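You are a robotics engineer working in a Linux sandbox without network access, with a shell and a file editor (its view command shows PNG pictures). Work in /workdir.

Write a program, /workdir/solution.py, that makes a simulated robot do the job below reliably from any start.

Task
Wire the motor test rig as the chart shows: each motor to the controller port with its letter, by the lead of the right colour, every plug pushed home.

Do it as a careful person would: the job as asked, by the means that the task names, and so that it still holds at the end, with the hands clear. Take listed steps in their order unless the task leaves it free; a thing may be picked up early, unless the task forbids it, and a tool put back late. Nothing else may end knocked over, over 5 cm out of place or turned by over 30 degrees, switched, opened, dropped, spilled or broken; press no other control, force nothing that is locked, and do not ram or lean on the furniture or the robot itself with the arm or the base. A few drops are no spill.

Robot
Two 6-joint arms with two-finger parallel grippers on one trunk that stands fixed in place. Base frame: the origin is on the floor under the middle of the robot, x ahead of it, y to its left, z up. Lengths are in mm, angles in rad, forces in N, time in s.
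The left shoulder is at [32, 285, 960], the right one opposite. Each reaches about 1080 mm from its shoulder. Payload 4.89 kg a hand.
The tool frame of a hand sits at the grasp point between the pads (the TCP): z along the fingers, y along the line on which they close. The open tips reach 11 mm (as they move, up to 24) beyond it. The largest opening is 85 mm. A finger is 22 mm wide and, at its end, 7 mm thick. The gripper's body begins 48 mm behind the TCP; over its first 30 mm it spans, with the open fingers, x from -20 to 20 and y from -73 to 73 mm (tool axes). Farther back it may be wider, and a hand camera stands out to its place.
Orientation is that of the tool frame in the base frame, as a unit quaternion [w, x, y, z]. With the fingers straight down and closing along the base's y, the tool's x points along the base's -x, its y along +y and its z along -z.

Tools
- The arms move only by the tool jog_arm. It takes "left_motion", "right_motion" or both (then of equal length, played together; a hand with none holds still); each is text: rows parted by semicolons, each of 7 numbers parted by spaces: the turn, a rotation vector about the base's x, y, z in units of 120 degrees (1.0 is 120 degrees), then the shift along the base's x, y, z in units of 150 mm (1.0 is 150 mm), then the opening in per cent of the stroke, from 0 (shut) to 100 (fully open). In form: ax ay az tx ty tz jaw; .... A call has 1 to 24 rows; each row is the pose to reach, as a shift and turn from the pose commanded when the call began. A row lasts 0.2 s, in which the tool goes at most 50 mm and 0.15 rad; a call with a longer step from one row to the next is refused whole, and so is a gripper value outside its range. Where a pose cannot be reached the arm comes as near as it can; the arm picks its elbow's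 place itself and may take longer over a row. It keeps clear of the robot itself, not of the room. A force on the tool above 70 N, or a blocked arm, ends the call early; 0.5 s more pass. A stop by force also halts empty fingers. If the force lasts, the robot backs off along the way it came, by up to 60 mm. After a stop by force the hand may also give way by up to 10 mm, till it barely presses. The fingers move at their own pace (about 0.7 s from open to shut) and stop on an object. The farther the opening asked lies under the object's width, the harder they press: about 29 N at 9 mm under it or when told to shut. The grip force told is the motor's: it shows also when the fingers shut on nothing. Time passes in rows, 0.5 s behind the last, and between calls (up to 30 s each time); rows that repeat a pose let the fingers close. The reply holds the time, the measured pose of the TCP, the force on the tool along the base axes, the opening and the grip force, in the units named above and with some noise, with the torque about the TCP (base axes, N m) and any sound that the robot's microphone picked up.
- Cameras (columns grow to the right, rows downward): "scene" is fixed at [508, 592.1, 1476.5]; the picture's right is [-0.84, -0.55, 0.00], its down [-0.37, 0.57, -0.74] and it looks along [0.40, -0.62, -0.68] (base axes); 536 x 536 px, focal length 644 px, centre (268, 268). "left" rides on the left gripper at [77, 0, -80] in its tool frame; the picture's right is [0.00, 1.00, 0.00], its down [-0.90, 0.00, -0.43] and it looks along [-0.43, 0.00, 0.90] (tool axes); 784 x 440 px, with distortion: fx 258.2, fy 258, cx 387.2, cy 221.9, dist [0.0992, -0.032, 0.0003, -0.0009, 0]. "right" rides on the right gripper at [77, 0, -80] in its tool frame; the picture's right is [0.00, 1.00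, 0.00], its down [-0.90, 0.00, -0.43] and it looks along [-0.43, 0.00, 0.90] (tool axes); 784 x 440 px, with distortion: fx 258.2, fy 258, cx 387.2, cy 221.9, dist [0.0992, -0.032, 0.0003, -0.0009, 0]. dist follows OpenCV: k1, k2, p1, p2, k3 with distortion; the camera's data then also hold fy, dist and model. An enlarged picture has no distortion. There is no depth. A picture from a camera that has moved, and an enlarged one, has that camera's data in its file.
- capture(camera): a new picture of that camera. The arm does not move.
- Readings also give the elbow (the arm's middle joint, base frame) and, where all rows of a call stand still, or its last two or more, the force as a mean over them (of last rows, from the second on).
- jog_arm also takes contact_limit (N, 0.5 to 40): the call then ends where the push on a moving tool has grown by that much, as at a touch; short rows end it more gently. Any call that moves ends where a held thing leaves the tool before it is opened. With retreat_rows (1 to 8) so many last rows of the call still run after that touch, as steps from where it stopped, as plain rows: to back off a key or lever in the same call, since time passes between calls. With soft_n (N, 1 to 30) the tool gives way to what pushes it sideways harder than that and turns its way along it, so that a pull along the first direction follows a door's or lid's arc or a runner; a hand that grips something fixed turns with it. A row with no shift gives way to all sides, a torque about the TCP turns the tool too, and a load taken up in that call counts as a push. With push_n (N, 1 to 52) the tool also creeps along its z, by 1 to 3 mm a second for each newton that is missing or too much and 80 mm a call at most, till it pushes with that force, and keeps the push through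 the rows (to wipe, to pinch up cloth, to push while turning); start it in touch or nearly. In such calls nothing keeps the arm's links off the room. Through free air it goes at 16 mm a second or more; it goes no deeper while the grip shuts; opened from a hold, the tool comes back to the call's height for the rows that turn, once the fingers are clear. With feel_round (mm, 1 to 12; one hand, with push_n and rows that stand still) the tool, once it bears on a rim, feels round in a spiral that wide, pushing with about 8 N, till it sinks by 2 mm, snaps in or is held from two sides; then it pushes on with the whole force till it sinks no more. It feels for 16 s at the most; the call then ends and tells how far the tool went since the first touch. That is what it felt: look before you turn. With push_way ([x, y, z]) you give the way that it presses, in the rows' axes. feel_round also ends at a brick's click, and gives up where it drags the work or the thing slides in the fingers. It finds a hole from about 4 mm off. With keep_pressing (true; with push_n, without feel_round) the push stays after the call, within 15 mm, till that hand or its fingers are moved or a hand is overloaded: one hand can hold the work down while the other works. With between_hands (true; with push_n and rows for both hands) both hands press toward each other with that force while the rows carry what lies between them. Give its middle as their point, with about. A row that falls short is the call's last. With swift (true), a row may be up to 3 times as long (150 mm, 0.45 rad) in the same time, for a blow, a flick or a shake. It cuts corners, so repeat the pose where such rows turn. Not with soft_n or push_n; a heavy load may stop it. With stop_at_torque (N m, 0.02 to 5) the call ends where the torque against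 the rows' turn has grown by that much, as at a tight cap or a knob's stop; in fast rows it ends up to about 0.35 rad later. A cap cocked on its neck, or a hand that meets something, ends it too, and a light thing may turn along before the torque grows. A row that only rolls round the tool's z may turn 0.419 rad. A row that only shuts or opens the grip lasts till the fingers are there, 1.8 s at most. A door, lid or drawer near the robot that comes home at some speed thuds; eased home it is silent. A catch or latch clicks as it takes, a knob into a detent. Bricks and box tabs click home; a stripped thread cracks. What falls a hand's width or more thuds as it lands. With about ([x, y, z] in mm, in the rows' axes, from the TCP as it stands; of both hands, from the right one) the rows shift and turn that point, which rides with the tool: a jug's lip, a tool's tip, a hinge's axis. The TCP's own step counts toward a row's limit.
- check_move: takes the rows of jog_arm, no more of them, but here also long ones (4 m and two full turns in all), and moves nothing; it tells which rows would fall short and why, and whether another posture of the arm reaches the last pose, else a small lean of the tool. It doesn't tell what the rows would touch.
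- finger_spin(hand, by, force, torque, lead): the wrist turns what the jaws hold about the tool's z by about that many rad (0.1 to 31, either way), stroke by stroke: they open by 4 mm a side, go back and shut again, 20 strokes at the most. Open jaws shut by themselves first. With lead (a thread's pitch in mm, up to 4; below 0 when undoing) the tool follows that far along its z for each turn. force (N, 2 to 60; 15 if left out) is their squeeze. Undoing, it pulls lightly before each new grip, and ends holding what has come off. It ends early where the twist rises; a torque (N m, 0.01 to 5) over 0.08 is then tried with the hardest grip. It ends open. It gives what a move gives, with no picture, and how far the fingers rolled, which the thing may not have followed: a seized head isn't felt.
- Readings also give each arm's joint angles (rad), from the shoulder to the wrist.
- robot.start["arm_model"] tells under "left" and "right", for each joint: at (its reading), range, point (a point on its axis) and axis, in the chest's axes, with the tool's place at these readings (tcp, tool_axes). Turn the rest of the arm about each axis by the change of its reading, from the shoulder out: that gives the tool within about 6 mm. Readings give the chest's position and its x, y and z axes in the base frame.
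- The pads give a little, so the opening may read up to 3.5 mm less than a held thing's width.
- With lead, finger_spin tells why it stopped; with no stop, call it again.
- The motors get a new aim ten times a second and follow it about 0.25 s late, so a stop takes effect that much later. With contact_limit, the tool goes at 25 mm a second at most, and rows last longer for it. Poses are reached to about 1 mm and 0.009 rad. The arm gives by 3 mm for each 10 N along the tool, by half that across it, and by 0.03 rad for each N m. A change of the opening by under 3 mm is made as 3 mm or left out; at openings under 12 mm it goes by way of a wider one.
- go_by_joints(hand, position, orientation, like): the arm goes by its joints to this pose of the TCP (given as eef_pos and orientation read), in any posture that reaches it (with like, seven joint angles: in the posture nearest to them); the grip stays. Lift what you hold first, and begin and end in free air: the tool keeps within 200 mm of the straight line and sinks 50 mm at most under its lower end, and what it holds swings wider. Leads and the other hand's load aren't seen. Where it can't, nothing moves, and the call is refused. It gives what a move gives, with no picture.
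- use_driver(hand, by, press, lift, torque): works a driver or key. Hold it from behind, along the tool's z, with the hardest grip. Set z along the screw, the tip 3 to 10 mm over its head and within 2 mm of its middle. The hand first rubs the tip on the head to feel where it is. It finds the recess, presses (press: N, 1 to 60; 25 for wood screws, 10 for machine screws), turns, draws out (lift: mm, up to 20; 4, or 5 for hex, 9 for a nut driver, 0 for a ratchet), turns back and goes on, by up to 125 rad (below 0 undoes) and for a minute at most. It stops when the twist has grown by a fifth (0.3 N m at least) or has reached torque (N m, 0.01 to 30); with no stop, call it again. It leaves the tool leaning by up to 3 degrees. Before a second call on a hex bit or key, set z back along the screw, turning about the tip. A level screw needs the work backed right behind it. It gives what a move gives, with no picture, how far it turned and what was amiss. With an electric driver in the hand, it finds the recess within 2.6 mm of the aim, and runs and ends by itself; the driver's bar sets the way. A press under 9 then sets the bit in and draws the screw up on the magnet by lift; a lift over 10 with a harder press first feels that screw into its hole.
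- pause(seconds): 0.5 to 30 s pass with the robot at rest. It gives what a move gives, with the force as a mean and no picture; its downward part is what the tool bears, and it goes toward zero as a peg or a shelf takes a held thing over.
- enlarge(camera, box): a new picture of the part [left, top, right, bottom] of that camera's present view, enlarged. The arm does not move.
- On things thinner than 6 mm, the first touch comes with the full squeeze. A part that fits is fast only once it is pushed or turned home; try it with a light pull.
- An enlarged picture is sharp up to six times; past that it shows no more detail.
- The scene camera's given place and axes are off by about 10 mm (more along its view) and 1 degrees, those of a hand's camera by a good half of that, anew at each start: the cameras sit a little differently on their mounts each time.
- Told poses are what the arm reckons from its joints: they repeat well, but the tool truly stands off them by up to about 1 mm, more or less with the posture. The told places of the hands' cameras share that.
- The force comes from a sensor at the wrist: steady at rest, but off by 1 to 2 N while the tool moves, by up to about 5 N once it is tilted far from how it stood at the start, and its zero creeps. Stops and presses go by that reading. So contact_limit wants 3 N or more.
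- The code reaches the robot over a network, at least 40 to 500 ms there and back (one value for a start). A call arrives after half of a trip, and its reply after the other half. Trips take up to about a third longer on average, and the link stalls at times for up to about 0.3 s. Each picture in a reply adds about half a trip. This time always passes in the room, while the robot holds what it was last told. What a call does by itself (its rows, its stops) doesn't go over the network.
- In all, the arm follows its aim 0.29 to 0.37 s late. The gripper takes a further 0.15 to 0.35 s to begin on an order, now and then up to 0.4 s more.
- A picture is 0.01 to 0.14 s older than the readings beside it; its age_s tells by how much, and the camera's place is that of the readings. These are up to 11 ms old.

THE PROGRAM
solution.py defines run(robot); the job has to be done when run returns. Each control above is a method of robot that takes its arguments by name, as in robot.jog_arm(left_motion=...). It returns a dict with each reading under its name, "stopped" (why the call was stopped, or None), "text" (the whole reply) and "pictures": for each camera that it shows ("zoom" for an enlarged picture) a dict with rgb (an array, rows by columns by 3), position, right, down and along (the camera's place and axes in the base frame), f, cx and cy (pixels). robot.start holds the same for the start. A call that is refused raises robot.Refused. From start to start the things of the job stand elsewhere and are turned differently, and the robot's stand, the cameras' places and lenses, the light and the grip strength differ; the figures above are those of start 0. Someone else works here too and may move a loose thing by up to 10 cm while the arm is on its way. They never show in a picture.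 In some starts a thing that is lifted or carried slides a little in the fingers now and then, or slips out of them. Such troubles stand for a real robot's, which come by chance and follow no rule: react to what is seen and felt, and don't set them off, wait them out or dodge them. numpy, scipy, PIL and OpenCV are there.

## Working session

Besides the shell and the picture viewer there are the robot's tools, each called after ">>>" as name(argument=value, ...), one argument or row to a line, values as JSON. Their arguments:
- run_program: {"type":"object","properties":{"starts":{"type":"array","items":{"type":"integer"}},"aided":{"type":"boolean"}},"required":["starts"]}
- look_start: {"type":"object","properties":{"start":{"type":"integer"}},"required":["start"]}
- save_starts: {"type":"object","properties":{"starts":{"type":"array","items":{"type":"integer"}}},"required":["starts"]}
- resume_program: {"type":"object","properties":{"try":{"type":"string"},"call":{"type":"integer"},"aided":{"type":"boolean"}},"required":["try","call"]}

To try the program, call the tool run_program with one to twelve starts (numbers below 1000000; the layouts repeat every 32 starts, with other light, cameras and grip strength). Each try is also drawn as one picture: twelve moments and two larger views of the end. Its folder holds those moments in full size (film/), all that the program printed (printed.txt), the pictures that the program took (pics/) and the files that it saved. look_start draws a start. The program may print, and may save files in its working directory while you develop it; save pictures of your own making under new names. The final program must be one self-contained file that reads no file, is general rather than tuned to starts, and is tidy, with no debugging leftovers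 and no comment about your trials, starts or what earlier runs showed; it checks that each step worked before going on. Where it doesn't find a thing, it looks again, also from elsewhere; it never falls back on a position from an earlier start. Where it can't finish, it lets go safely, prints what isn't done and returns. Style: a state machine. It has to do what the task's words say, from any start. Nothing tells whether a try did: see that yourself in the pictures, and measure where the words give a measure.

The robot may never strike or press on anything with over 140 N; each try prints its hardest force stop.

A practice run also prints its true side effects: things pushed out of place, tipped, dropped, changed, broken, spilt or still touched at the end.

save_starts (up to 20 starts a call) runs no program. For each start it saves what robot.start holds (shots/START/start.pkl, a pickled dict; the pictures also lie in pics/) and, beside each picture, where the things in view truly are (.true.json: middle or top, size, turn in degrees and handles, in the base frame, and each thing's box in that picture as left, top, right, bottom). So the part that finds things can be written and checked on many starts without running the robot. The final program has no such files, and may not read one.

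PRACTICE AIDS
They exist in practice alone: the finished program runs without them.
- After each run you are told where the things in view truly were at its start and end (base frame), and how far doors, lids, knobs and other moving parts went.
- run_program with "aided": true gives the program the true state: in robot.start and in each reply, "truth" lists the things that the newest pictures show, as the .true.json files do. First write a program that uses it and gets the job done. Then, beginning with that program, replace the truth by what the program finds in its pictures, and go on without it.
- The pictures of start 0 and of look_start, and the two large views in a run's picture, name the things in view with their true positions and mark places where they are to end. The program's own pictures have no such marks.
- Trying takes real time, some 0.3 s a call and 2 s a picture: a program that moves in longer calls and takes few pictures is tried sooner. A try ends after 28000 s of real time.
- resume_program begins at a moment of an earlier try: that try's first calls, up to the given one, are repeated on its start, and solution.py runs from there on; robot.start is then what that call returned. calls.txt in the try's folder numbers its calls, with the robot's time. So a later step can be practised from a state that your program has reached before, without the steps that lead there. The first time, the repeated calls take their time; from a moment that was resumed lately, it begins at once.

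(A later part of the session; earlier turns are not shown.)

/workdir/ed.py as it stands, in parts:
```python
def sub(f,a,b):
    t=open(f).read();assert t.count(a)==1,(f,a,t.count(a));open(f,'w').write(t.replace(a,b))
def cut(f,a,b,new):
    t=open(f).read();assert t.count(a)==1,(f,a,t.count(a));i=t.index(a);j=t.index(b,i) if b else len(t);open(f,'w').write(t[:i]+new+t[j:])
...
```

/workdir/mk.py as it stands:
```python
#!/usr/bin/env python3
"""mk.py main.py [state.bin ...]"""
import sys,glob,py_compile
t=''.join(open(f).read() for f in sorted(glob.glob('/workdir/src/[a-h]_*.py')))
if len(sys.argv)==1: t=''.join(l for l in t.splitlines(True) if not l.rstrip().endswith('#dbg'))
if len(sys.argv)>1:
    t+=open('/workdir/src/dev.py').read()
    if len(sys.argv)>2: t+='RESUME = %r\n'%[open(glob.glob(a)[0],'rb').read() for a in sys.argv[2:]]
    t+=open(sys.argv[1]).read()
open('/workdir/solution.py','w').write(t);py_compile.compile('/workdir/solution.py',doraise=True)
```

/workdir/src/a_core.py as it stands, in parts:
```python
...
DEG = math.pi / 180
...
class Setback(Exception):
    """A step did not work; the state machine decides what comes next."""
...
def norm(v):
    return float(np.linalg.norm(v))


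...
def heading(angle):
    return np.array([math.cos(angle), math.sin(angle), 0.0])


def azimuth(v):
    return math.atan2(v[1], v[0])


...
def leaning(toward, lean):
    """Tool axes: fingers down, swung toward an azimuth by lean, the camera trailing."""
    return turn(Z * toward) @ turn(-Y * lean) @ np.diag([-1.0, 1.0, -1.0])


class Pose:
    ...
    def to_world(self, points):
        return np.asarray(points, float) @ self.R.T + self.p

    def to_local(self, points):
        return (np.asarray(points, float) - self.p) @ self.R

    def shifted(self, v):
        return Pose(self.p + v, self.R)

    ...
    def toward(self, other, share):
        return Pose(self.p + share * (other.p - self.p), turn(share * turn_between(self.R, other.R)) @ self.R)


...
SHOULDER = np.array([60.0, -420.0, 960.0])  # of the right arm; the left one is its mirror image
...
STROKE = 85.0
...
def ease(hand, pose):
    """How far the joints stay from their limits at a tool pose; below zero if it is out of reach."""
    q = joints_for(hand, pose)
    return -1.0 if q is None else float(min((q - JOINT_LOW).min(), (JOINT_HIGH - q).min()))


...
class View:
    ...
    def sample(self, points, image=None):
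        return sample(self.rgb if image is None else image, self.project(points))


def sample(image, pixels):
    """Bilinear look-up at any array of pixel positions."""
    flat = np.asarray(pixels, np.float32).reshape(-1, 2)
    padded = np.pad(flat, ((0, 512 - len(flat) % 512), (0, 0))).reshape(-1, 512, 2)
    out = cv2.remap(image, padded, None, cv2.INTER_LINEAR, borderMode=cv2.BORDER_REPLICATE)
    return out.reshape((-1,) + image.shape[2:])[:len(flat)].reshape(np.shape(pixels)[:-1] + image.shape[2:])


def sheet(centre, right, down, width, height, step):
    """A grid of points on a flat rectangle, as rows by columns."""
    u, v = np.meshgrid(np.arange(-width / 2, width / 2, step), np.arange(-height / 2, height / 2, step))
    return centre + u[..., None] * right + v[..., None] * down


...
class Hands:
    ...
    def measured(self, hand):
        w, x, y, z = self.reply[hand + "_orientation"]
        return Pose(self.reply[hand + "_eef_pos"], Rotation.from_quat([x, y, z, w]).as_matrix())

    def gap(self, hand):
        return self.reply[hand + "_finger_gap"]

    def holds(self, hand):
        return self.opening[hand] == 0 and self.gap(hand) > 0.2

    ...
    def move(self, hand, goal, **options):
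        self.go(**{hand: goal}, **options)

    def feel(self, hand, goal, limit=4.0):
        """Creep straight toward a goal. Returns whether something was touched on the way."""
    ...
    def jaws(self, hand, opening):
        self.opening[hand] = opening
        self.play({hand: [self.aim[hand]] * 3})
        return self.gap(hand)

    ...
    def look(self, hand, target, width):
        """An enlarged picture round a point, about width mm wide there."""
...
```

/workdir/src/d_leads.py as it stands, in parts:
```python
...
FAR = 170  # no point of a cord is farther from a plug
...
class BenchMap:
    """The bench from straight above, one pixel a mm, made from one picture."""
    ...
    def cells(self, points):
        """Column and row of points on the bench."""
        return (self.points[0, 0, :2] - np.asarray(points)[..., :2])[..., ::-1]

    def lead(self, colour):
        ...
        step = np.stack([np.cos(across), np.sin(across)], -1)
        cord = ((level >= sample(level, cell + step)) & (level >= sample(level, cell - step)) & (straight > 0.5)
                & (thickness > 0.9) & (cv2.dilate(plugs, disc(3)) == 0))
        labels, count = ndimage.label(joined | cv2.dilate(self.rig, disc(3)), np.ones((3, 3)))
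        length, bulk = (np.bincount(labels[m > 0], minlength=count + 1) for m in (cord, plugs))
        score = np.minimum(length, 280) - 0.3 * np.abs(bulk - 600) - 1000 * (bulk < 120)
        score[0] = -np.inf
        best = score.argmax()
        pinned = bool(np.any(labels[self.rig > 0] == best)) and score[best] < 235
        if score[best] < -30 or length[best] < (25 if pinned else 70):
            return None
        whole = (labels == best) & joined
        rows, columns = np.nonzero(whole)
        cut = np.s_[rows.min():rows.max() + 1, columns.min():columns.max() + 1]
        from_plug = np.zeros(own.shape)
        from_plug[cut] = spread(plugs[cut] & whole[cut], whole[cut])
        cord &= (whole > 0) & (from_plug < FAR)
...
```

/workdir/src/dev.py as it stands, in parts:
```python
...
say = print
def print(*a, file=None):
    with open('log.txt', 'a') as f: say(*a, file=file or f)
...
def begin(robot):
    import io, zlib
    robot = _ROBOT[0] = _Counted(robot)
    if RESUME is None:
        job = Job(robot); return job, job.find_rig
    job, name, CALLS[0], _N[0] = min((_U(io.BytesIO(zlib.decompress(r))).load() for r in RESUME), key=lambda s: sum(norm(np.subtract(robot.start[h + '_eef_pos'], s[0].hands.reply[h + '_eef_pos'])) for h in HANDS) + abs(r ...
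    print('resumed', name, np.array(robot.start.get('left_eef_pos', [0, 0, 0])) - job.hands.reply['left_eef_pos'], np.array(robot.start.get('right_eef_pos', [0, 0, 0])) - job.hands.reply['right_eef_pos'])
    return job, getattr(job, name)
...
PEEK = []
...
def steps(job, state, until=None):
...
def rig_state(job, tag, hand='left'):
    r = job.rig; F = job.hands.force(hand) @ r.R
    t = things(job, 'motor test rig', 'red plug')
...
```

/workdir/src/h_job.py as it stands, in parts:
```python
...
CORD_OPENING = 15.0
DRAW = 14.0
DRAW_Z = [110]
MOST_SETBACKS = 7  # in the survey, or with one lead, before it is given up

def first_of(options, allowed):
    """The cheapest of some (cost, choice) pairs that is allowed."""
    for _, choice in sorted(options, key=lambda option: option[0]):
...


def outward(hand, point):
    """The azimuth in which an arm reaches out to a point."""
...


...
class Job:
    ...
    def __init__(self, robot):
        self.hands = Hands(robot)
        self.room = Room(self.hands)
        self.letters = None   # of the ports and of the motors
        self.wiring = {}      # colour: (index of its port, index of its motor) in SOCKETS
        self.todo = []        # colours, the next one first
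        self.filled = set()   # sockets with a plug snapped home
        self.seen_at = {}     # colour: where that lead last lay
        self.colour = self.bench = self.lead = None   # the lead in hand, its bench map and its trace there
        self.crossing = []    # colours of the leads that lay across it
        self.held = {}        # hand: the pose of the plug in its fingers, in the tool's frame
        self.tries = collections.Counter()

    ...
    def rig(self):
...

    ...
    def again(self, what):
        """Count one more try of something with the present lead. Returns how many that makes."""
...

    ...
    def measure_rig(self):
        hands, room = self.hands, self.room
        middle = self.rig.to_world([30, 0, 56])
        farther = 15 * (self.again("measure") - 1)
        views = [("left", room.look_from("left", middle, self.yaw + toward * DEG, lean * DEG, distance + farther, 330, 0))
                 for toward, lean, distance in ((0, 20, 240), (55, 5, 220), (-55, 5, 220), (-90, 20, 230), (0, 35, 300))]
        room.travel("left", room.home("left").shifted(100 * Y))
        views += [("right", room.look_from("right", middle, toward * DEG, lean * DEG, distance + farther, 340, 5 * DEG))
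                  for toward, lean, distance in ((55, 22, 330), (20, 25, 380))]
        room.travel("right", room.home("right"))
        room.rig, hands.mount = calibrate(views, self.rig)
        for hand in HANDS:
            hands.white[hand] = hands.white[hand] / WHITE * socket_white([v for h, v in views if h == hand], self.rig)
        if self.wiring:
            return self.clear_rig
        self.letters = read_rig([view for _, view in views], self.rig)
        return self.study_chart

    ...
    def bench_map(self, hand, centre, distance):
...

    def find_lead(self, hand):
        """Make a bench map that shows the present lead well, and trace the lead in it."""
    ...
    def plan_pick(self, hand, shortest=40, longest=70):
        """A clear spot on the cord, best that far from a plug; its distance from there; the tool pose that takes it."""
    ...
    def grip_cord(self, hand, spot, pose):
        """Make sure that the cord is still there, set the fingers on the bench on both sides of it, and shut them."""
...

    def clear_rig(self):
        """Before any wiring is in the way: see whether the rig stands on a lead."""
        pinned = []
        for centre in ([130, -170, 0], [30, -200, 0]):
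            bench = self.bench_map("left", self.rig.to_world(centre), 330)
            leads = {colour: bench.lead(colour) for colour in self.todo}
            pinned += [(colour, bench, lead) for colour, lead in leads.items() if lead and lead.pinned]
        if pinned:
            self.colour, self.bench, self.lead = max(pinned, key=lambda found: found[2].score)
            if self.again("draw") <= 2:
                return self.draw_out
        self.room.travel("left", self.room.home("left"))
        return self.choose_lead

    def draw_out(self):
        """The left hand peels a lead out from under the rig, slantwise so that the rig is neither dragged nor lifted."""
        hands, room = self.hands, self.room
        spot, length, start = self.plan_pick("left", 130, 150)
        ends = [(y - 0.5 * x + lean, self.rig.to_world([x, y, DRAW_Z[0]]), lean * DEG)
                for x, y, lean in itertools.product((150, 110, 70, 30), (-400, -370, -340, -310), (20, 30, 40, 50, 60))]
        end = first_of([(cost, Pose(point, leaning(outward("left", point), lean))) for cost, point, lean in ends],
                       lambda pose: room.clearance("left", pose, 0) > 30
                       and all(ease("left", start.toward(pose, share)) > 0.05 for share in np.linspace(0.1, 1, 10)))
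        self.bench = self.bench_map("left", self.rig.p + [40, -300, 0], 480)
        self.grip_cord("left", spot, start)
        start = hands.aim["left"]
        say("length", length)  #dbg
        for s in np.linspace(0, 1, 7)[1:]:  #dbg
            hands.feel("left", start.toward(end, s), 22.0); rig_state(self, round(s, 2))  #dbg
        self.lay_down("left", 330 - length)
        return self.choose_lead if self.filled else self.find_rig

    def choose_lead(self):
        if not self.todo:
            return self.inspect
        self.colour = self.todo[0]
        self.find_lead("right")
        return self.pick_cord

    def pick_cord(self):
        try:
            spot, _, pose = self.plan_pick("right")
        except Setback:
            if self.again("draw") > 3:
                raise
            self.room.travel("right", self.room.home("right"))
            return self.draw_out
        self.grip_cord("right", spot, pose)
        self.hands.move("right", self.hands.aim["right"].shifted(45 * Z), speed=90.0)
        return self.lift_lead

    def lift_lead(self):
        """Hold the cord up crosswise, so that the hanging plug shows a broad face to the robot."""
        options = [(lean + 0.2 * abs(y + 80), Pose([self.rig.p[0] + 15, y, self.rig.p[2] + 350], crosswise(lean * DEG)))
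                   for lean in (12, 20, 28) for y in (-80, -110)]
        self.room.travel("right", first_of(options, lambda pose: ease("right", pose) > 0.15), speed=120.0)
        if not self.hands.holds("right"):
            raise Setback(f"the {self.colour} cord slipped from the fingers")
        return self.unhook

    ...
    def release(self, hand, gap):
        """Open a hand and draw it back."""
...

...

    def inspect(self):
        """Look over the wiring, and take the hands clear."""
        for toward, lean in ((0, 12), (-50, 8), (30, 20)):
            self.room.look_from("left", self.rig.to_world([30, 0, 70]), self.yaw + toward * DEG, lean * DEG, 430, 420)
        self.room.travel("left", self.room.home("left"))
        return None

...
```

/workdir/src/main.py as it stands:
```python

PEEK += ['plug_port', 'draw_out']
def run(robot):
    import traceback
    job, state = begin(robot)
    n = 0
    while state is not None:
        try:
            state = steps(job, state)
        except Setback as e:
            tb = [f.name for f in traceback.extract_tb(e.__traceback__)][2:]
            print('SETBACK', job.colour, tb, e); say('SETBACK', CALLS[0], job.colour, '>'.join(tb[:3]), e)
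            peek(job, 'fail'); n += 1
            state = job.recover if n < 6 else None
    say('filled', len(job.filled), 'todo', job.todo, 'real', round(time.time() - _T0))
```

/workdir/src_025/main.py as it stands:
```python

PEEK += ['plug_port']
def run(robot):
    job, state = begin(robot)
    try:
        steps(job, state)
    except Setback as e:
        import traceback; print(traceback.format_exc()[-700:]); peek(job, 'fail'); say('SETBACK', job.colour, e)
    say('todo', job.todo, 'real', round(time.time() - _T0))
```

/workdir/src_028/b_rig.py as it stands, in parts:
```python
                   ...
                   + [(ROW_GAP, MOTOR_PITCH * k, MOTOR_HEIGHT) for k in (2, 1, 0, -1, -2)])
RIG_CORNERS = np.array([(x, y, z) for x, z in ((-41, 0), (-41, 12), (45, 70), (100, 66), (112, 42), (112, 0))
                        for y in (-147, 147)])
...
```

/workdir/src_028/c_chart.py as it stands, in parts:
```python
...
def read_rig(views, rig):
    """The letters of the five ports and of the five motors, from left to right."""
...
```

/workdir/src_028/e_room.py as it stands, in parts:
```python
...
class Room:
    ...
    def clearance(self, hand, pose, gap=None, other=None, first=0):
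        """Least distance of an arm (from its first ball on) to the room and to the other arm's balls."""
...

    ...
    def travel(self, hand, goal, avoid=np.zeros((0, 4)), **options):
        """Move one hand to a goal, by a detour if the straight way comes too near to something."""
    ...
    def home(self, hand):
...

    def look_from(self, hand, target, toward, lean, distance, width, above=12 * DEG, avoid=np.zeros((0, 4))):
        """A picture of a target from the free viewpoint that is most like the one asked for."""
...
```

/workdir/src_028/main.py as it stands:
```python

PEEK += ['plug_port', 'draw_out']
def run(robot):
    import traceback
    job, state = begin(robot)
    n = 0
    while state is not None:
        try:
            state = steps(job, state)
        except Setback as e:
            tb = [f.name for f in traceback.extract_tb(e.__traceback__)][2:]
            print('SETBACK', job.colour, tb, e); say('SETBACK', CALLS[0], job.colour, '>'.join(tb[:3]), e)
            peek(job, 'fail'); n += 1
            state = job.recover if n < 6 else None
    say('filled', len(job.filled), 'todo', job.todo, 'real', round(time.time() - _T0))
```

View /workdir/v/a.jpg

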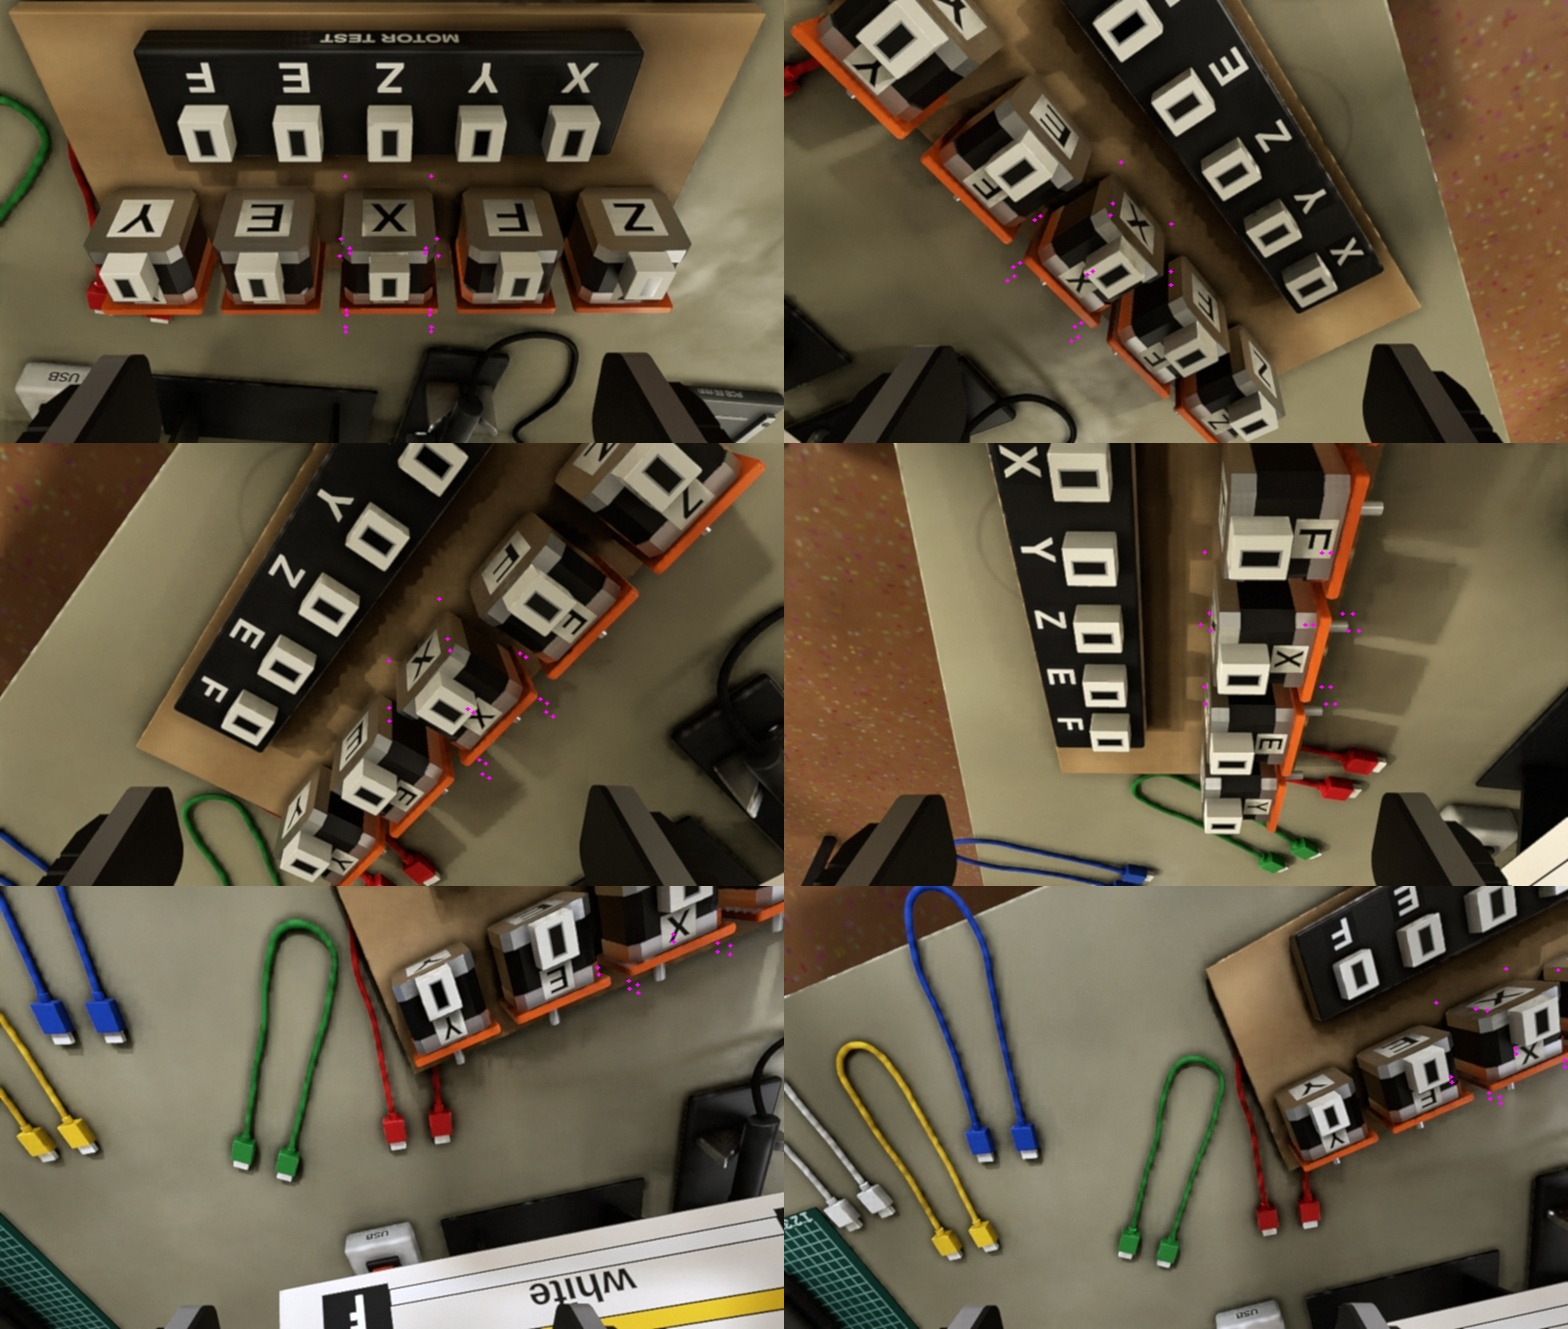

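```bash
cd /workdir && cat ed.py && cp -r src src_046 && cat > e1.py <<'E'
from ed import *
cut(H,'    def clear_rig(self):','    def choose_lead(self):','''    def clear_rig(self):
        """Before any wiring is in the way: see whether the rig stands on a lead."""
        pinned = []
        for centre in ([130, -170, 0], [30, -200, 0]):
            bench = self.bench_map("left", self.rig.to_world(centre), 330)
            leads = {colour: bench.lead(colour) for colour in self.todo}
            pinned += [(lead.score, colour) for colour, lead in leads.items() if lead and lead.pinned]
        print("pinned", pinned)  #dbg
        if pinned and self.again("shift") <= 2:
            self.colour = max(pinned)[1]
            return self.shift_rig
        self.room.travel("left", self.room.home("left"))
        return self.choose_lead

    def shift_rig(self):
        """The left hand lifts the rig by its middle motor and sets it down farther left, off the lead."""
        hands, room = self.hands, self.room
        grip = first_of(enumerate(self.rig @ Pose(MOTOR_GRIP, leaning(side * math.pi / 2, 0)) for side in (-1, 1)),
                        lambda pose: all(ease("left", pose.shifted(v)) > 0.02 for v in (0, 45 * Z, 45 * Z + 130 * Y)))
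        hands.opening["left"] = MOTOR_DEPTH + 18
        room.travel("left", grip.shifted(45 * Z))
        if hands.feel("left", grip):
            raise Setback("the fingers met the rig too early")
        try:
            if abs(hands.jaws("left", 0.0) - MOTOR_DEPTH) > 5:
                raise Setback("the fingers did not close squarely on the motor")
            say("gap", hands.gap("left")); rig_state(self, "shut")  #dbg
            hands.move("left", grip.shifted(11 * Z), speed=25.0)
            self.carry_rig()
        finally:
            hands.feel("left", hands.aim["left"].shifted(-16 * Z), 6.0)
            rig_state(self, "down")  #dbg
            self.release("left", MOTOR_DEPTH + 18)
        room.travel("right", room.home("right"))
        return self.find_rig

    def carry_rig(self):
        """Carry the rig left in steps, till the right hand's camera sees the lead lie free."""
        hands, watched = self.hands, self.rig.to_world([70, -170, 0])
        view = self.room.look_from("right", watched, 0.6 * outward("right", watched), 4 * DEG, 330, 600, 14 * DEG)
        for _ in range(11):
            lead = BenchMap(view, watched, self.rig, self.room.chart).lead(self.colour)
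            rig_state(self, str(lead and (lead.pinned, round(lead.score))))  #dbg
            if hands.feel("left", hands.aim["left"].shifted(12 * Y), 8.0) or not hands.holds("left"):
                return
            self.room.rig = self.rig.shifted(12 * Y)
            if lead and not lead.pinned and lead.score > 120:
                return
            view = hands.look("right", watched, 600)

''')
cut(H,'    def pick_cord(self):','    def lift_lead(self):','''    def pick_cord(self):
        try:
            spot, _, pose = self.plan_pick("right")
        except Setback:
            if self.again("fetch") > 3:
                raise
            return self.fetch_lead
        self.grip_cord("right", spot, pose)
        self.hands.move("right", self.hands.aim["right"].shifted(45 * Z), speed=90.0)
        return self.lift_lead

    def fetch_lead(self):
        raise Setback("fetch")

''')
sub(H,'DRAW_Z = [110]\n','')
sub(D,' and score[best] < 235','')
sub(B,'''RIG_CORNERS =''','''MOTOR_GRIP, MOTOR_DEPTH = (69.5, 0, 61), 43.0  # the TCP's place for lifting the rig, and the width there
RIG_CORNERS =''')
E
python3 e1.py
cat > src/probe16.py <<'E'

def run(robot):
    job, state = begin(robot)
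    job.crossing = []
    PEEK.append('shift_rig')
    try:
        steps(job, state, 'choose_lead')
        for c in ('red',):
            job.colour = c; job.find_lead('right'); say(job.lead.score, job.plan_pick('right')[:2])
    except Setback as e: say(e)
    say(''.join(l[:150].rstrip() + '\n' for l in open('log.txt') if l.startswith(('pinned', 'lead'))))
E
./mk.py src/probe16.py 'runs/028_start0/state_020_clear_rig.bin' 'runs/028_start5/state_020_clear_rig.bin' 'runs/028_start8/state_020_clear_rig.bin' 'runs/028_start28/state_020_clear_rig.bin'; head -3 runs/045_start0/calls.txt
```

```text
def sub(f,a,b):
    t=open(f).read();assert t.count(a)==1,(f,a,t.count(a));open(f,'w').write(t.replace(a,b))
def cut(f,a,b,new):
    t=open(f).read();assert t.count(a)==1,(f,a,t.count(a));i=t.index(a);j=t.index(b,i) if b else len(t);open(f,'w').write(t[:i]+new+t[j:])
A,B,C,D,E,F,H=['/workdir/src/'+n+'.py' for n in 'a_core b_rig c_chart d_leads e_room f_plug h_job'.split()]
1 2.0 s jog_arm
2 2.1 s enlarge
3 4.4 s jog_arm
```

>>> resume_program(
  try="028_start0",
  call=20,
  aided=true,
)

```text
start 0: the program ran to its end; ended at 57 s after 13 calls; force stops 0; side effects: none; picture: runs/047_start0/film.png
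truly, at the start (base frame, mm): red lead middle [849.0, 46.0, 752.0]; red plug middle [941.0, 54.0, 755.0], turned -6.0 degrees; red plug middle [938.0, 20.0, 755.0], turned -6.0 degrees; green lead middle [857.0, -32.0, 752.0]; green plug middle [943.0, -70.0, 755.0], turned -43.0 degrees; green plug middle [924.0, -98.0, 755.0], turned -25.0 degrees; blue lead middle [720.0, -131.0, 752.0]; blue plug middle [813.0, -136.0, 755.0], turned -3.0 degrees; blue plug middle [805.0, -169.0, 755.0], turned -13.0 degrees; yellow lead middle [786.0, -221.0, 752.0]; yellow plug middle [879.0, -209.0, 755.0], turned 1.0 degrees; yellow plug middle [877.0, -243.0, 755.0], turned -5.0 degrees; white lead middle [732.0, -297.0, 752.0]; white plug middle [822.0, -273.0, 755.0], turned 4.0 degrees; white plug middle [824.0, -307.0, 755.0], turned 2.0 degrees; motor test rig middle [799.0, 178.0, 784.0], turned -82.0 degrees
truly, at the end (base frame, mm): red lead middle [849.0, 46.0, 752.0]; red plug middle [941.0, 54.0, 755.0], turned -6.0 degrees; red plug middle [938.0, 20.0, 755.0], turned -5.0 degrees; green lead middle [857.0, -32.0, 752.0]; green plug middle [943.0, -70.0, 755.0], turned -43.0 degrees; green plug middle [924.0, -98.0, 755.0], turned -25.0 degrees; blue lead middle [720.0, -131.0, 752.0]; blue plug middle [813.0, -136.0, 755.0], turned -3.0 degrees; blue plug middle [805.0, -169.0, 755.0], turned -13.0 degrees; yellow lead middle [786.0, -221.0, 752.0]; yellow plug middle [879.0, -209.0, 755.0], turned 1.0 degrees; yellow plug middle [877.0, -243.0, 755.0], turned -5.0 degrees; white lead middle [732.0, -297.0, 752.0]; white plug middle [822.0, -273.0, 755.0], turned 4.0 degrees; white plug middle [824.0, -307.0, 755.0], turned 2.0 degrees; motor test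 rig middle [800.0, 179.0, 784.0], turned -82.0 degrees
gap 42.0
shut hand [70. -0. 61.] F [ 2.8 -1.7 -0.1] [ 160. -142.    5.] [ 152. -176.    5.] (array([36., -0., 34.]), -82.0)
down hand [72.  0. 62.] F [2.2 1.3 4.2] [ 160. -142.    5.] [ 152. -176.    5.] (array([37.,  1., 34.]), -82.0)
the left arm did not get where it should
pinned [(np.float64(45.2), 'red'), (np.float64(81.9), 'red')]
```

>>> resume_program(
  try="028_start5",
  call=20,
  aided=true,
)

```text
start 5: the program ran to its end; ended at 55 s after 13 calls; force stops 0; side effects: none; picture: runs/048_start5/film.png
truly, at the start (base frame, mm): red lead middle [909.0, 151.0, 752.0]; red plug middle [1001.0, 140.0, 755.0], turned 120.0 degrees; red plug middle [991.0, 108.0, 755.0], turned -16.0 degrees; green lead middle [937.0, 18.0, 752.0]; green plug middle [1030.0, 27.0, 755.0], turned -11.0 degrees; green plug middle [1027.0, -7.0, 755.0], turned 2.0 degrees; blue lead middle [944.0, -100.0, 752.0]; blue plug middle [1035.0, -82.0, 755.0], turned 0.0 degrees; blue plug middle [1035.0, -116.0, 755.0], turned 4.0 degrees; yellow lead middle [820.0, -209.0, 752.0]; yellow plug middle [899.0, -159.0, 755.0], turned 21.0 degrees; yellow plug middle [911.0, -191.0, 755.0], turned 24.0 degrees; white lead middle [905.0, -249.0, 752.0]; white plug middle [992.0, -217.0, 755.0], turned -5.0 degrees; white plug middle [998.0, -250.0, 755.0], turned 15.0 degrees; motor test rig middle [854.0, 232.0, 784.0], turned -98.0 degrees
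truly, at the end (base frame, mm): red lead middle [909.0, 151.0, 752.0]; red plug middle [1001.0, 140.0, 755.0], turned 134.0 degrees; red plug middle [991.0, 108.0, 755.0], turned -20.0 degrees; green lead middle [937.0, 18.0, 752.0]; green plug middle [1030.0, 27.0, 755.0], turned -11.0 degrees; green plug middle [1027.0, -7.0, 755.0], turned 2.0 degrees; blue lead middle [944.0, -100.0, 752.0]; blue plug middle [1035.0, -82.0, 755.0], turned 0.0 degrees; blue plug middle [1035.0, -116.0, 755.0], turned 4.0 degrees; yellow lead middle [820.0, -209.0, 752.0]; yellow plug middle [899.0, -159.0, 755.0], turned 21.0 degrees; yellow plug middle [911.0, -191.0, 755.0], turned 24.0 degrees; white lead middle [905.0, -249.0, 752.0]; white plug middle [992.0, -217.0, 755.0], turned -5.0 degrees; white plug middle [998.0, -250.0, 755.0], turned 15.0 degrees; motor test rig middle [855.0, 234.0, 784.0], turned -99.0 degrees
gap 42.2
shut hand [70. -0. 62.] F [ 4.3 -0.7  0.5] [195. -70.   6.] [ 190. -103.    6.] (array([36., -1., 35.]), -98.0)
down hand [71.  0. 62.] F [ 1.6 -0.8  4.7] [195. -70.   6.] [ 190. -103.    6.] (array([37.,  1., 35.]), -99.0)
the left arm did not get where it should
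pinned [(np.float64(47.6), 'red'), (np.float64(-3.5), 'red')]
```

```bash
cd /workdir && cut -c1-260 runs/047_start0/moves.txt; cut -c1-260 runs/048_start5/moves.txt
```

```text
#21 38.5 rt3 go<move<travel<look_from left 10 [877.   32.8 990. ] [877.   32.7 989.8] F [ 0.3 -0.1  0. ] gap 85.2   
#23 41.1 rt7 go<move<travel<look_from left 5 [814.7 -18.8 993.2] [814.2 -18.7 993.7] F [0.4 0.3 0.1] gap 85.2   
#25 44.6 rt12 go<move<travel<shift_rig left 10 [832.6 182.8 855.7] [833.  183.  855.8] F [-0.3  0.3  0.1] gap 61.2   
#26 47.2 rt14 feel<shift_rig<steps<run left 9 [832.6 182.8 810.7] [832.9 182.8 811. ] F [-0.3  0.  -0.4] gap 61.2 {'contact_limit': 4.0}  
#27 49.2 rt18 jaws<shift_rig<steps<run left 3 [832.6 182.8 810.7] [833.5 182.9 811.1] F [ 3.  -1.3 -0.1] gap 42.0   
#29 51.0 rt24 go<move<shift_rig<steps left 4 [832.6 182.8 821.7] [832.8 182.5 815. ] F [ -0.1   0.2 -18. ] gap 42.0   
#30 52.6 rt30 feel<shift_rig<steps<run left 4 [832.6 182.8 805.7] [834.6 183.1 811.7] F [2.  1.6 4.2] gap 42.0 {'contact_limit': 6.0}  
#32 55.0 rt35 jaws<release<shift_rig<steps left 3 [834.6 183.1 811.7] [834.7 183.1 811.8] F [-0.1  0.1 -0.4] gap 60.8   
#33 56.7 rt37 go<move<release<shift_rig left 5 [834.7 183.2 881.7] [832.4 182.4 876.1] F [-0.6 -0.2  0. ] gap 60.8   
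#21 36.8 rt3 go<move<travel<look_from left 10 [883.2  60.  989.6] [882.9  59.8 989.8] F [-0.2 -0.4  0.4] gap 85.3   
#23 39.4 rt7 go<move<travel<look_from left 5 [812.7  37.4 992.8] [813.   37.5 992.8] F [ 0.6 -0.1  0.1] gap 85.3   
#25 43.4 rt11 go<move<travel<shift_rig left 13 [887.4 227.6 855.3] [887.  227.8 855.5] F [-0.1  0.   0.7] gap 61.2   
#26 46.0 rt13 feel<shift_rig<steps<run left 9 [887.4 227.6 810.3] [887.  227.4 810. ] F [-0.2 -0.1  0.6] gap 61.2 {'contact_limit': 4.0}  
#27 47.9 rt16 jaws<shift_rig<steps<run left 3 [887.4 227.6 810.3] [888.3 227.2 811. ] F [ 4.2 -1.3  0.5] gap 42.2   
#29 49.5 rt21 go<move<shift_rig<steps left 4 [887.4 227.6 821.3] [887.3 228.  814.8] F [ -0.1   0.3 -17.7] gap 42.2   
#30 51.1 rt25 feel<shift_rig<steps<run left 4 [887.4 227.6 805.3] [889.4 227.7 811. ] F [ 1.5 -1.   4.7] gap 42.2 {'contact_limit': 6.0}  
#32 53.3 rt29 jaws<release<shift_rig<steps left 3 [889.4 227.7 811. ] [889.5 227.8 811.2] F [0.1 0.  0.4] gap 61.5   
#33 55.1 rt31 go<move<release<shift_rig left 5 [889.5 227.8 881. ] [887.4 227.5 875.4] F [-0.3  0.1  0. ] gap 61.5   
```

```bash
cd /workdir && cat > e1.py <<'E'
from ed import *
sub(H,'''            hands.move("left", grip.shifted(11 * Z), speed=25.0)
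''','''            hands.feel("left", grip.shifted(12 * Z), 35.0)
''')
sub(H,'''            hands.feel("left", hands.aim["left"].shifted(-16 * Z), 6.0)
''','''            hands.feel("left", hands.aim["left"].shifted((grip.p - hands.aim["left"].p) * Z), 25.0)
''')
E
python3 e1.py
./mk.py src/probe16.py 'runs/028_start0/state_020_clear_rig.bin' 'runs/028_start5/state_020_clear_rig.bin' 'runs/028_start8/state_020_clear_rig.bin' 'runs/028_start28/state_020_clear_rig.bin'
```

```text
(no output)
```

>>> resume_program(
  try="028_start0",
  call=20,
  aided=true,
)

```text
start 0: the program ran to its end; ended at 122 s after 57 calls; force stops 0; side effects: none; picture: runs/049_start0/film.png
truly, at the start (base frame, mm): red lead middle [849.0, 46.0, 752.0]; red plug middle [941.0, 54.0, 755.0], turned -6.0 degrees; red plug middle [938.0, 20.0, 755.0], turned -6.0 degrees; green lead middle [857.0, -32.0, 752.0]; green plug middle [943.0, -70.0, 755.0], turned -43.0 degrees; green plug middle [924.0, -98.0, 755.0], turned -25.0 degrees; blue lead middle [720.0, -131.0, 752.0]; blue plug middle [813.0, -136.0, 755.0], turned -3.0 degrees; blue plug middle [805.0, -169.0, 755.0], turned -13.0 degrees; yellow lead middle [786.0, -221.0, 752.0]; yellow plug middle [879.0, -209.0, 755.0], turned 1.0 degrees; yellow plug middle [877.0, -243.0, 755.0], turned -5.0 degrees; white lead middle [732.0, -297.0, 752.0]; white plug middle [822.0, -273.0, 755.0], turned 4.0 degrees; white plug middle [824.0, -307.0, 755.0], turned 2.0 degrees; motor test rig middle [799.0, 178.0, 784.0], turned -82.0 degrees
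truly, at the end (base frame, mm): red lead middle [849.0, 46.0, 752.0]; red plug middle [941.0, 54.0, 755.0], turned 160.0 degrees; red plug middle [938.0, 20.0, 755.0], turned 9.0 degrees; green lead middle [857.0, -32.0, 752.0]; green plug middle [943.0, -70.0, 755.0], turned -43.0 degrees; green plug middle [924.0, -98.0, 755.0], turned -25.0 degrees; blue lead middle [720.0, -131.0, 752.0]; blue plug middle [813.0, -136.0, 755.0], turned -3.0 degrees; blue plug middle [805.0, -169.0, 755.0], turned -13.0 degrees; yellow lead middle [786.0, -221.0, 752.0]; yellow plug middle [879.0, -209.0, 755.0], turned 1.0 degrees; yellow plug middle [877.0, -243.0, 755.0], turned -5.0 degrees; white lead middle [732.0, -297.0, 752.0]; white plug middle [822.0, -273.0, 755.0], turned 4.0 degrees; white plug middle [824.0, -307.0, 755.0], turned 2.0 degrees; wiring chart middle [1080.0, 120.0, 919.0], turned -90.0 degrees
gap 42.0
shut hand [70. -0. 62.] F [ 3.9 -1.5  1.3] [ 160. -142.    5.] [ 152. -176.    5.] (array([36., -0., 34.]), -82.0)
(True, 84) hand [70. -0. 67.] F [ -0.1   0.4 -18.9] [ 160. -142.    5.] [ 152. -176.    5.] (array([36., -0., 37.]), -82.0)
(True, 116) hand [70. -1. 73.] F [ -0.1   0.  -18.3] [ 158. -154.    5.] [ 150. -187.    5.] (array([36.,  1., 44.]), -82.0)
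(True, 182) hand [71. -1. 72.] F [  0.1  -0.5 -17.9] [ 156. -166.    5.] [ 149. -199.    5.] (array([36., -0., 43.]), -82.0)
(True, 221) hand [71.  0. 72.] F [ -0.   -0.2 -18.3] [ 155. -178.    5.] [ 147. -211.    5.] (array([36.,  1., 43.]), -82.0)
(False, 258) hand [70.  0. 73.] F [ -0.3   0.2 -18.6] [ 153. -190.    5.] [ 146. -223.    5.] (array([35.,  1., 44.]), -82.0)
down hand [71. -0. 62.] F [  1.7  -0.  -13.9] [ 151. -202.    5.] [ 144. -235.    5.] (array([36., -0., 34.]), -82.0)
263.5 (array([851.32,  27.7 , 751.74]), np.float64(74.0))
pinned [(np.float64(45.2), 'red'), (np.float64(68.1), 'red')]
pinned []
lead 264 False []
```

>>> resume_program(
  try="028_start5",
  call=20,
  aided=true,
)

```text
start 5: the program ran to its end; ended at 131 s after 75 calls; force stops 0; side effects: none; picture: runs/050_start5/film.png
truly, at the start (base frame, mm): red lead middle [909.0, 151.0, 752.0]; red plug middle [1001.0, 140.0, 755.0], turned 120.0 degrees; red plug middle [991.0, 108.0, 755.0], turned -16.0 degrees; green lead middle [937.0, 18.0, 752.0]; green plug middle [1030.0, 27.0, 755.0], turned -11.0 degrees; green plug middle [1027.0, -7.0, 755.0], turned 2.0 degrees; blue lead middle [944.0, -100.0, 752.0]; blue plug middle [1035.0, -82.0, 755.0], turned 0.0 degrees; blue plug middle [1035.0, -116.0, 755.0], turned 4.0 degrees; yellow lead middle [820.0, -209.0, 752.0]; yellow plug middle [899.0, -159.0, 755.0], turned 21.0 degrees; yellow plug middle [911.0, -191.0, 755.0], turned 24.0 degrees; white lead middle [905.0, -249.0, 752.0]; white plug middle [992.0, -217.0, 755.0], turned -5.0 degrees; white plug middle [998.0, -250.0, 755.0], turned 15.0 degrees; motor test rig middle [854.0, 232.0, 784.0], turned -98.0 degrees
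truly, at the end (base frame, mm): red lead middle [909.0, 151.0, 752.0]; red plug middle [1001.0, 140.0, 755.0], turned 99.0 degrees; red plug middle [991.0, 108.0, 755.0], turned 33.0 degrees; green lead middle [937.0, 18.0, 752.0]; green plug middle [1030.0, 27.0, 755.0], turned -11.0 degrees; green plug middle [1027.0, -7.0, 755.0], turned 2.0 degrees; blue lead middle [944.0, -100.0, 752.0]; blue plug middle [1035.0, -82.0, 755.0], turned 0.0 degrees; blue plug middle [1035.0, -116.0, 755.0], turned 4.0 degrees; yellow lead middle [820.0, -209.0, 752.0]; yellow plug middle [899.0, -159.0, 755.0], turned 21.0 degrees; yellow plug middle [911.0, -191.0, 755.0], turned 24.0 degrees; white lead middle [905.0, -249.0, 752.0]; white plug middle [992.0, -217.0, 755.0], turned -5.0 degrees; white plug middle [998.0, -250.0, 755.0], turned 15.0 degrees; motor test rig middle [853.0, 365.0, 783.0], turned -99.0 degrees
gap 42.2
shut hand [71.  0. 62.] F [ 4.9 -0.5  0.7] [195. -70.   6.] [ 190. -103.    6.] (array([36., -1., 35.]), -98.0)
(True, 36) hand [70. -0. 67.] F [  0.   -0.1 -18. ] [195. -70.   6.] [ 190. -103.    6.] (array([36.,  0., 40.]), -99.0)
(True, 18) hand [70.  0. 72.] F [ -0.1  -0.3 -18. ] [197. -81.   6.] [ 192. -115.    6.] (array([35.,  0., 45.]), -99.0)
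(True, 6) hand [69. -0. 73.] F [ -0.2  -0.1 -17.8] [198. -93.   6.] [ 193. -126.    6.] (array([35.,  0., 46.]), -99.0)
(True, 29) hand [69.  0. 73.] F [  0.2  -0.5 -17. ] [ 200. -105.    6.] [ 195. -138.    6.] (array([35.,  0., 45.]), -99.0)
(True, 47) hand [70. -1. 73.] F [  0.1  -0.8 -17.7] [ 202. -117.    6.] [ 197. -150.    6.] (array([35.,  0., 46.]), -99.0)
(True, 101) hand [70. -0. 73.] F [ -0.   -0.6 -17.7] [ 204. -129.    6.] [ 199. -162.    6.] (array([35.,  0., 46.]), -99.0)
(True, 146) hand [69. -0. 73.] F [  0.1  -0.4 -17.6] [ 206. -141.    6.] [ 201. -174.    6.] (array([35.,  0., 46.]), -99.0)
(True, 177) hand [70. -0. 73.] F [ -0.5  -0.6 -17.9] [ 207. -153.    6.] [ 202. -186.    6.] (array([35.,  0., 46.]), -99.0)
(True, 217) hand [69. -0. 73.] F [ -0.1  -0.8 -18. ] [ 209. -165.    6.] [ 204. -198.    6.] (array([35.,  0., 46.]), -99.0)
(True, 216) hand [70.  0. 73.] F [ -0.3  -0.8 -17.9] [ 211. -176.    6.] [ 206. -210.    6.] (array([35.,  0., 46.]), -99.0)
(False, 231) hand [70. -0. 73.] F [ -0.1  -0.6 -17.7] [ 213. -188.    6.] [ 208. -221.    6.] (array([35.,  0., 46.]), -99.0)
down hand [69.  0. 62.] F [  0.6  -0.6 -14.2] [ 215. -200.    6.] [ 209. -233.    6.] (array([35.,  1., 35.]), -99.0)
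242.5 (array([906.55, 133.4 , 750.68]), np.float64(71.0))
pinned [(np.float64(47.6), 'red'), (np.float64(5.299999999999997), 'red')]
pinned []
lead 242 False []
```

```bash
cd /workdir && cat > e1.py <<'E'
from ed import *
sub(H,'grip.shifted(12 * Z), 35.0','grip.shifted(10 * Z), 35.0')
sub(H,'(grip.p - hands.aim["left"].p) * Z), 25.0)','(grip.p - 1.5 - hands.aim["left"].p) * Z), 25.0)')
sub(H,'''            say("gap", hands.gap("left")); rig_state(self, "shut")  #dbg
''','')
sub(H,'''            rig_state(self, "down")  #dbg
''','')
sub(H,'''            rig_state(self, str(lead and (lead.pinned, round(lead.score))))  #dbg
''','''            print("carry", lead and (lead.pinned, round(lead.score)))  #dbg
''')
sub(H,'''        self.letters = read_rig(''','''        self.stood = self.rig
        self.letters = read_rig(''')
sub(H,'''        self.letters = None   # of''','''        self.stood = None     # the rig's frame at the start
        self.letters = None   # of''')
sub(H,'''        if not self.todo:
            return self.inspect
''','''        if not self.todo:
            return self.return_rig
''')
sub(H,'''    def inspect(self):''','''    def return_rig(self):
        """If the rig was shifted, push it back with both finger ends against its board."""
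        hands, room = self.hands, self.room
        far, way = -self.rig.to_local(self.stood.p)[1], -self.rig.R[:, 1]
        if far > 30 and self.again("return") == 1:
            R = leaning(azimuth(way), 8 * DEG)
            low = Pose(self.rig.to_world([50, 146 + 25, 3]) - R @ [-11, 0, 8] - 8 * Z, R)
            hands.opening["left"] = STROKE
            room.travel("left", low.shifted(230 * Z - 30 * way))
            hands.move("left", low.shifted(40 * Z), speed=100.0)
            if not hands.feel("left", low):
                hands.feel("left", low.shifted((25 + far) * way), 32.0)
                self.room.rig = self.rig.shifted(max(0, (hands.measured("left").p - low.p) @ way - 25) * way)
            hands.move("left", hands.aim["left"].shifted(25 * Z - 50 * way), speed=80.0)
            hands.move("left", hands.aim["left"].shifted(200 * Z))
        return self.inspect

    def inspect(self):''')
cut(H,'    def fetch_lead(self):','    def lift_lead(self):','''    def fetch_lead(self):
        """Drag a lead that the right hand cannot lift by its end over the bench toward that hand."""
        hands, room, bench = self.hands, self.room, self.bench
        try:
            hand, (spot, _, pose) = "right", self.plan_pick("right", 120, FAR)
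        except Setback:
            hand, (spot, _, pose) = "left", self.plan_pick("left", 120, FAR)
            room.travel("right", room.home("right"))
        unfit, options = bench.unfit(self.colour, self.todo), []
        for course, far in itertools.product(np.arange(0, 360, 15) * DEG, (100, 140, 180)):
            end = spot + far * heading(course)
            strip = sheet(end - 70 * heading(course), heading(course), heading(course + math.pi / 2), 160, 56, 8.0)
            options.append((500 * sample(unfit, bench.cells(strip)).mean() + norm((end - SHOULDER)[:2]),
                            pose.shifted(end - spot)))
        end = first_of(options, lambda goal: ease(hand, goal) > 0.05 and all(
            room.clearance(hand, pose.toward(goal, share).shifted(15 * Z), 5) > 2 for share in np.linspace(0, 1, 7)))
        self.grip_cord(hand, spot, pose)
        hands.move(hand, hands.aim[hand].shifted(15 * Z), speed=60.0)
        hands.feel(hand, end.shifted(15 * Z), 6.0)
        hands.feel(hand, hands.aim[hand].shifted(-12 * Z))
        self.release(hand, CORD_OPENING + 10)
        self.seen_at[self.colour] = (pose.p + end.p) / 2
        room.travel(hand, room.home(hand))
        return self.choose_lead

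''')
E
python3 e1.py
sed -i "s/PEEK += .*/PEEK += ['plug_port', 'fetch_lead', 'return_rig']/" src/main.py
grep -n "def lift_lead" -A32 src/h_job.py
```

```text
312:    def lift_lead(self):
313-        """Hold the cord up crosswise, so that the hanging plug shows a broad face to the robot."""
314-        options = [(lean + 0.2 * abs(y + 80), Pose([self.rig.p[0] + 15, y, self.rig.p[2] + 350], crosswise(lean * DEG)))
315-                   for lean in (12, 20, 28) for y in (-80, -110)]
316-        self.room.travel("right", first_of(options, lambda pose: ease("right", pose) > 0.15), speed=120.0)
317-        if not self.hands.holds("right"):
318-            raise Setback(f"the {self.colour} cord slipped from the fingers")
319-        return self.unhook
320-
321-    def find_hooked(self):
322-        """Points on another lead that the lifted one has taken up with it, if there is any."""
323-        hands, level = self.hands, self.rig.p[2]
324-        # Much else in the room is white, so the white lead counts only where it lay across this one.
325-        others = [colour for colour in self.todo[1:] if colour != "white" or colour in self.crossing]
326-        if not others:
327-            return np.zeros((0, 3))
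328-        hands.opening["left"] = 60.0
329-        top = hands.aim["right"].p
330-        middle = np.r_[top[:2] + [15, 40], level + 90]
331-        sides = [(-10, 30), (-70, 30)] + [(-110, 20), (-40, 5)] * ("white" in others)
332-        views = [self.room.look_from("left", middle, toward * DEG, lean * DEG, 370, 640, 8 * DEG, cord_above(middle, 260))
333-                 for toward, lean in sides]
334-        points = middle + np.mgrid[-130:130:4, -130:130:4, -66:100:4].reshape(3, -1).T
335-        return hooked_lead(views, self.colour, others, points, level + 3)
336-
337-    def unhook(self):
338-        """If another lead's loop hangs on the lifted plug, lower the plug and walk it out between that lead's legs."""
339-        hands, room, hooked = self.hands, self.room, self.find_hooked()
340-        if not len(hooked):
341-            return self.take_first
342-        room.travel("left", room.home("left"))
343-        if self.again("unhook") % 4 == 0:
344-            raise Setback(f"another lead hangs on the {self.colour} one")
```

```bash
cd /workdir && cat > e1.py <<'E'
from ed import *
sub(H,'Pose(self.rig.to_world([50, 146 + 25, 3]) - R @ [-11, 0, 8] - 8 * Z, R)','Pose(self.rig.to_world([50, 146 + 25, 6]) - R @ [-11, 0, 11], R)')
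E
python3 e1.py; ./mk.py src/main.py
```

```text
(no output)
```

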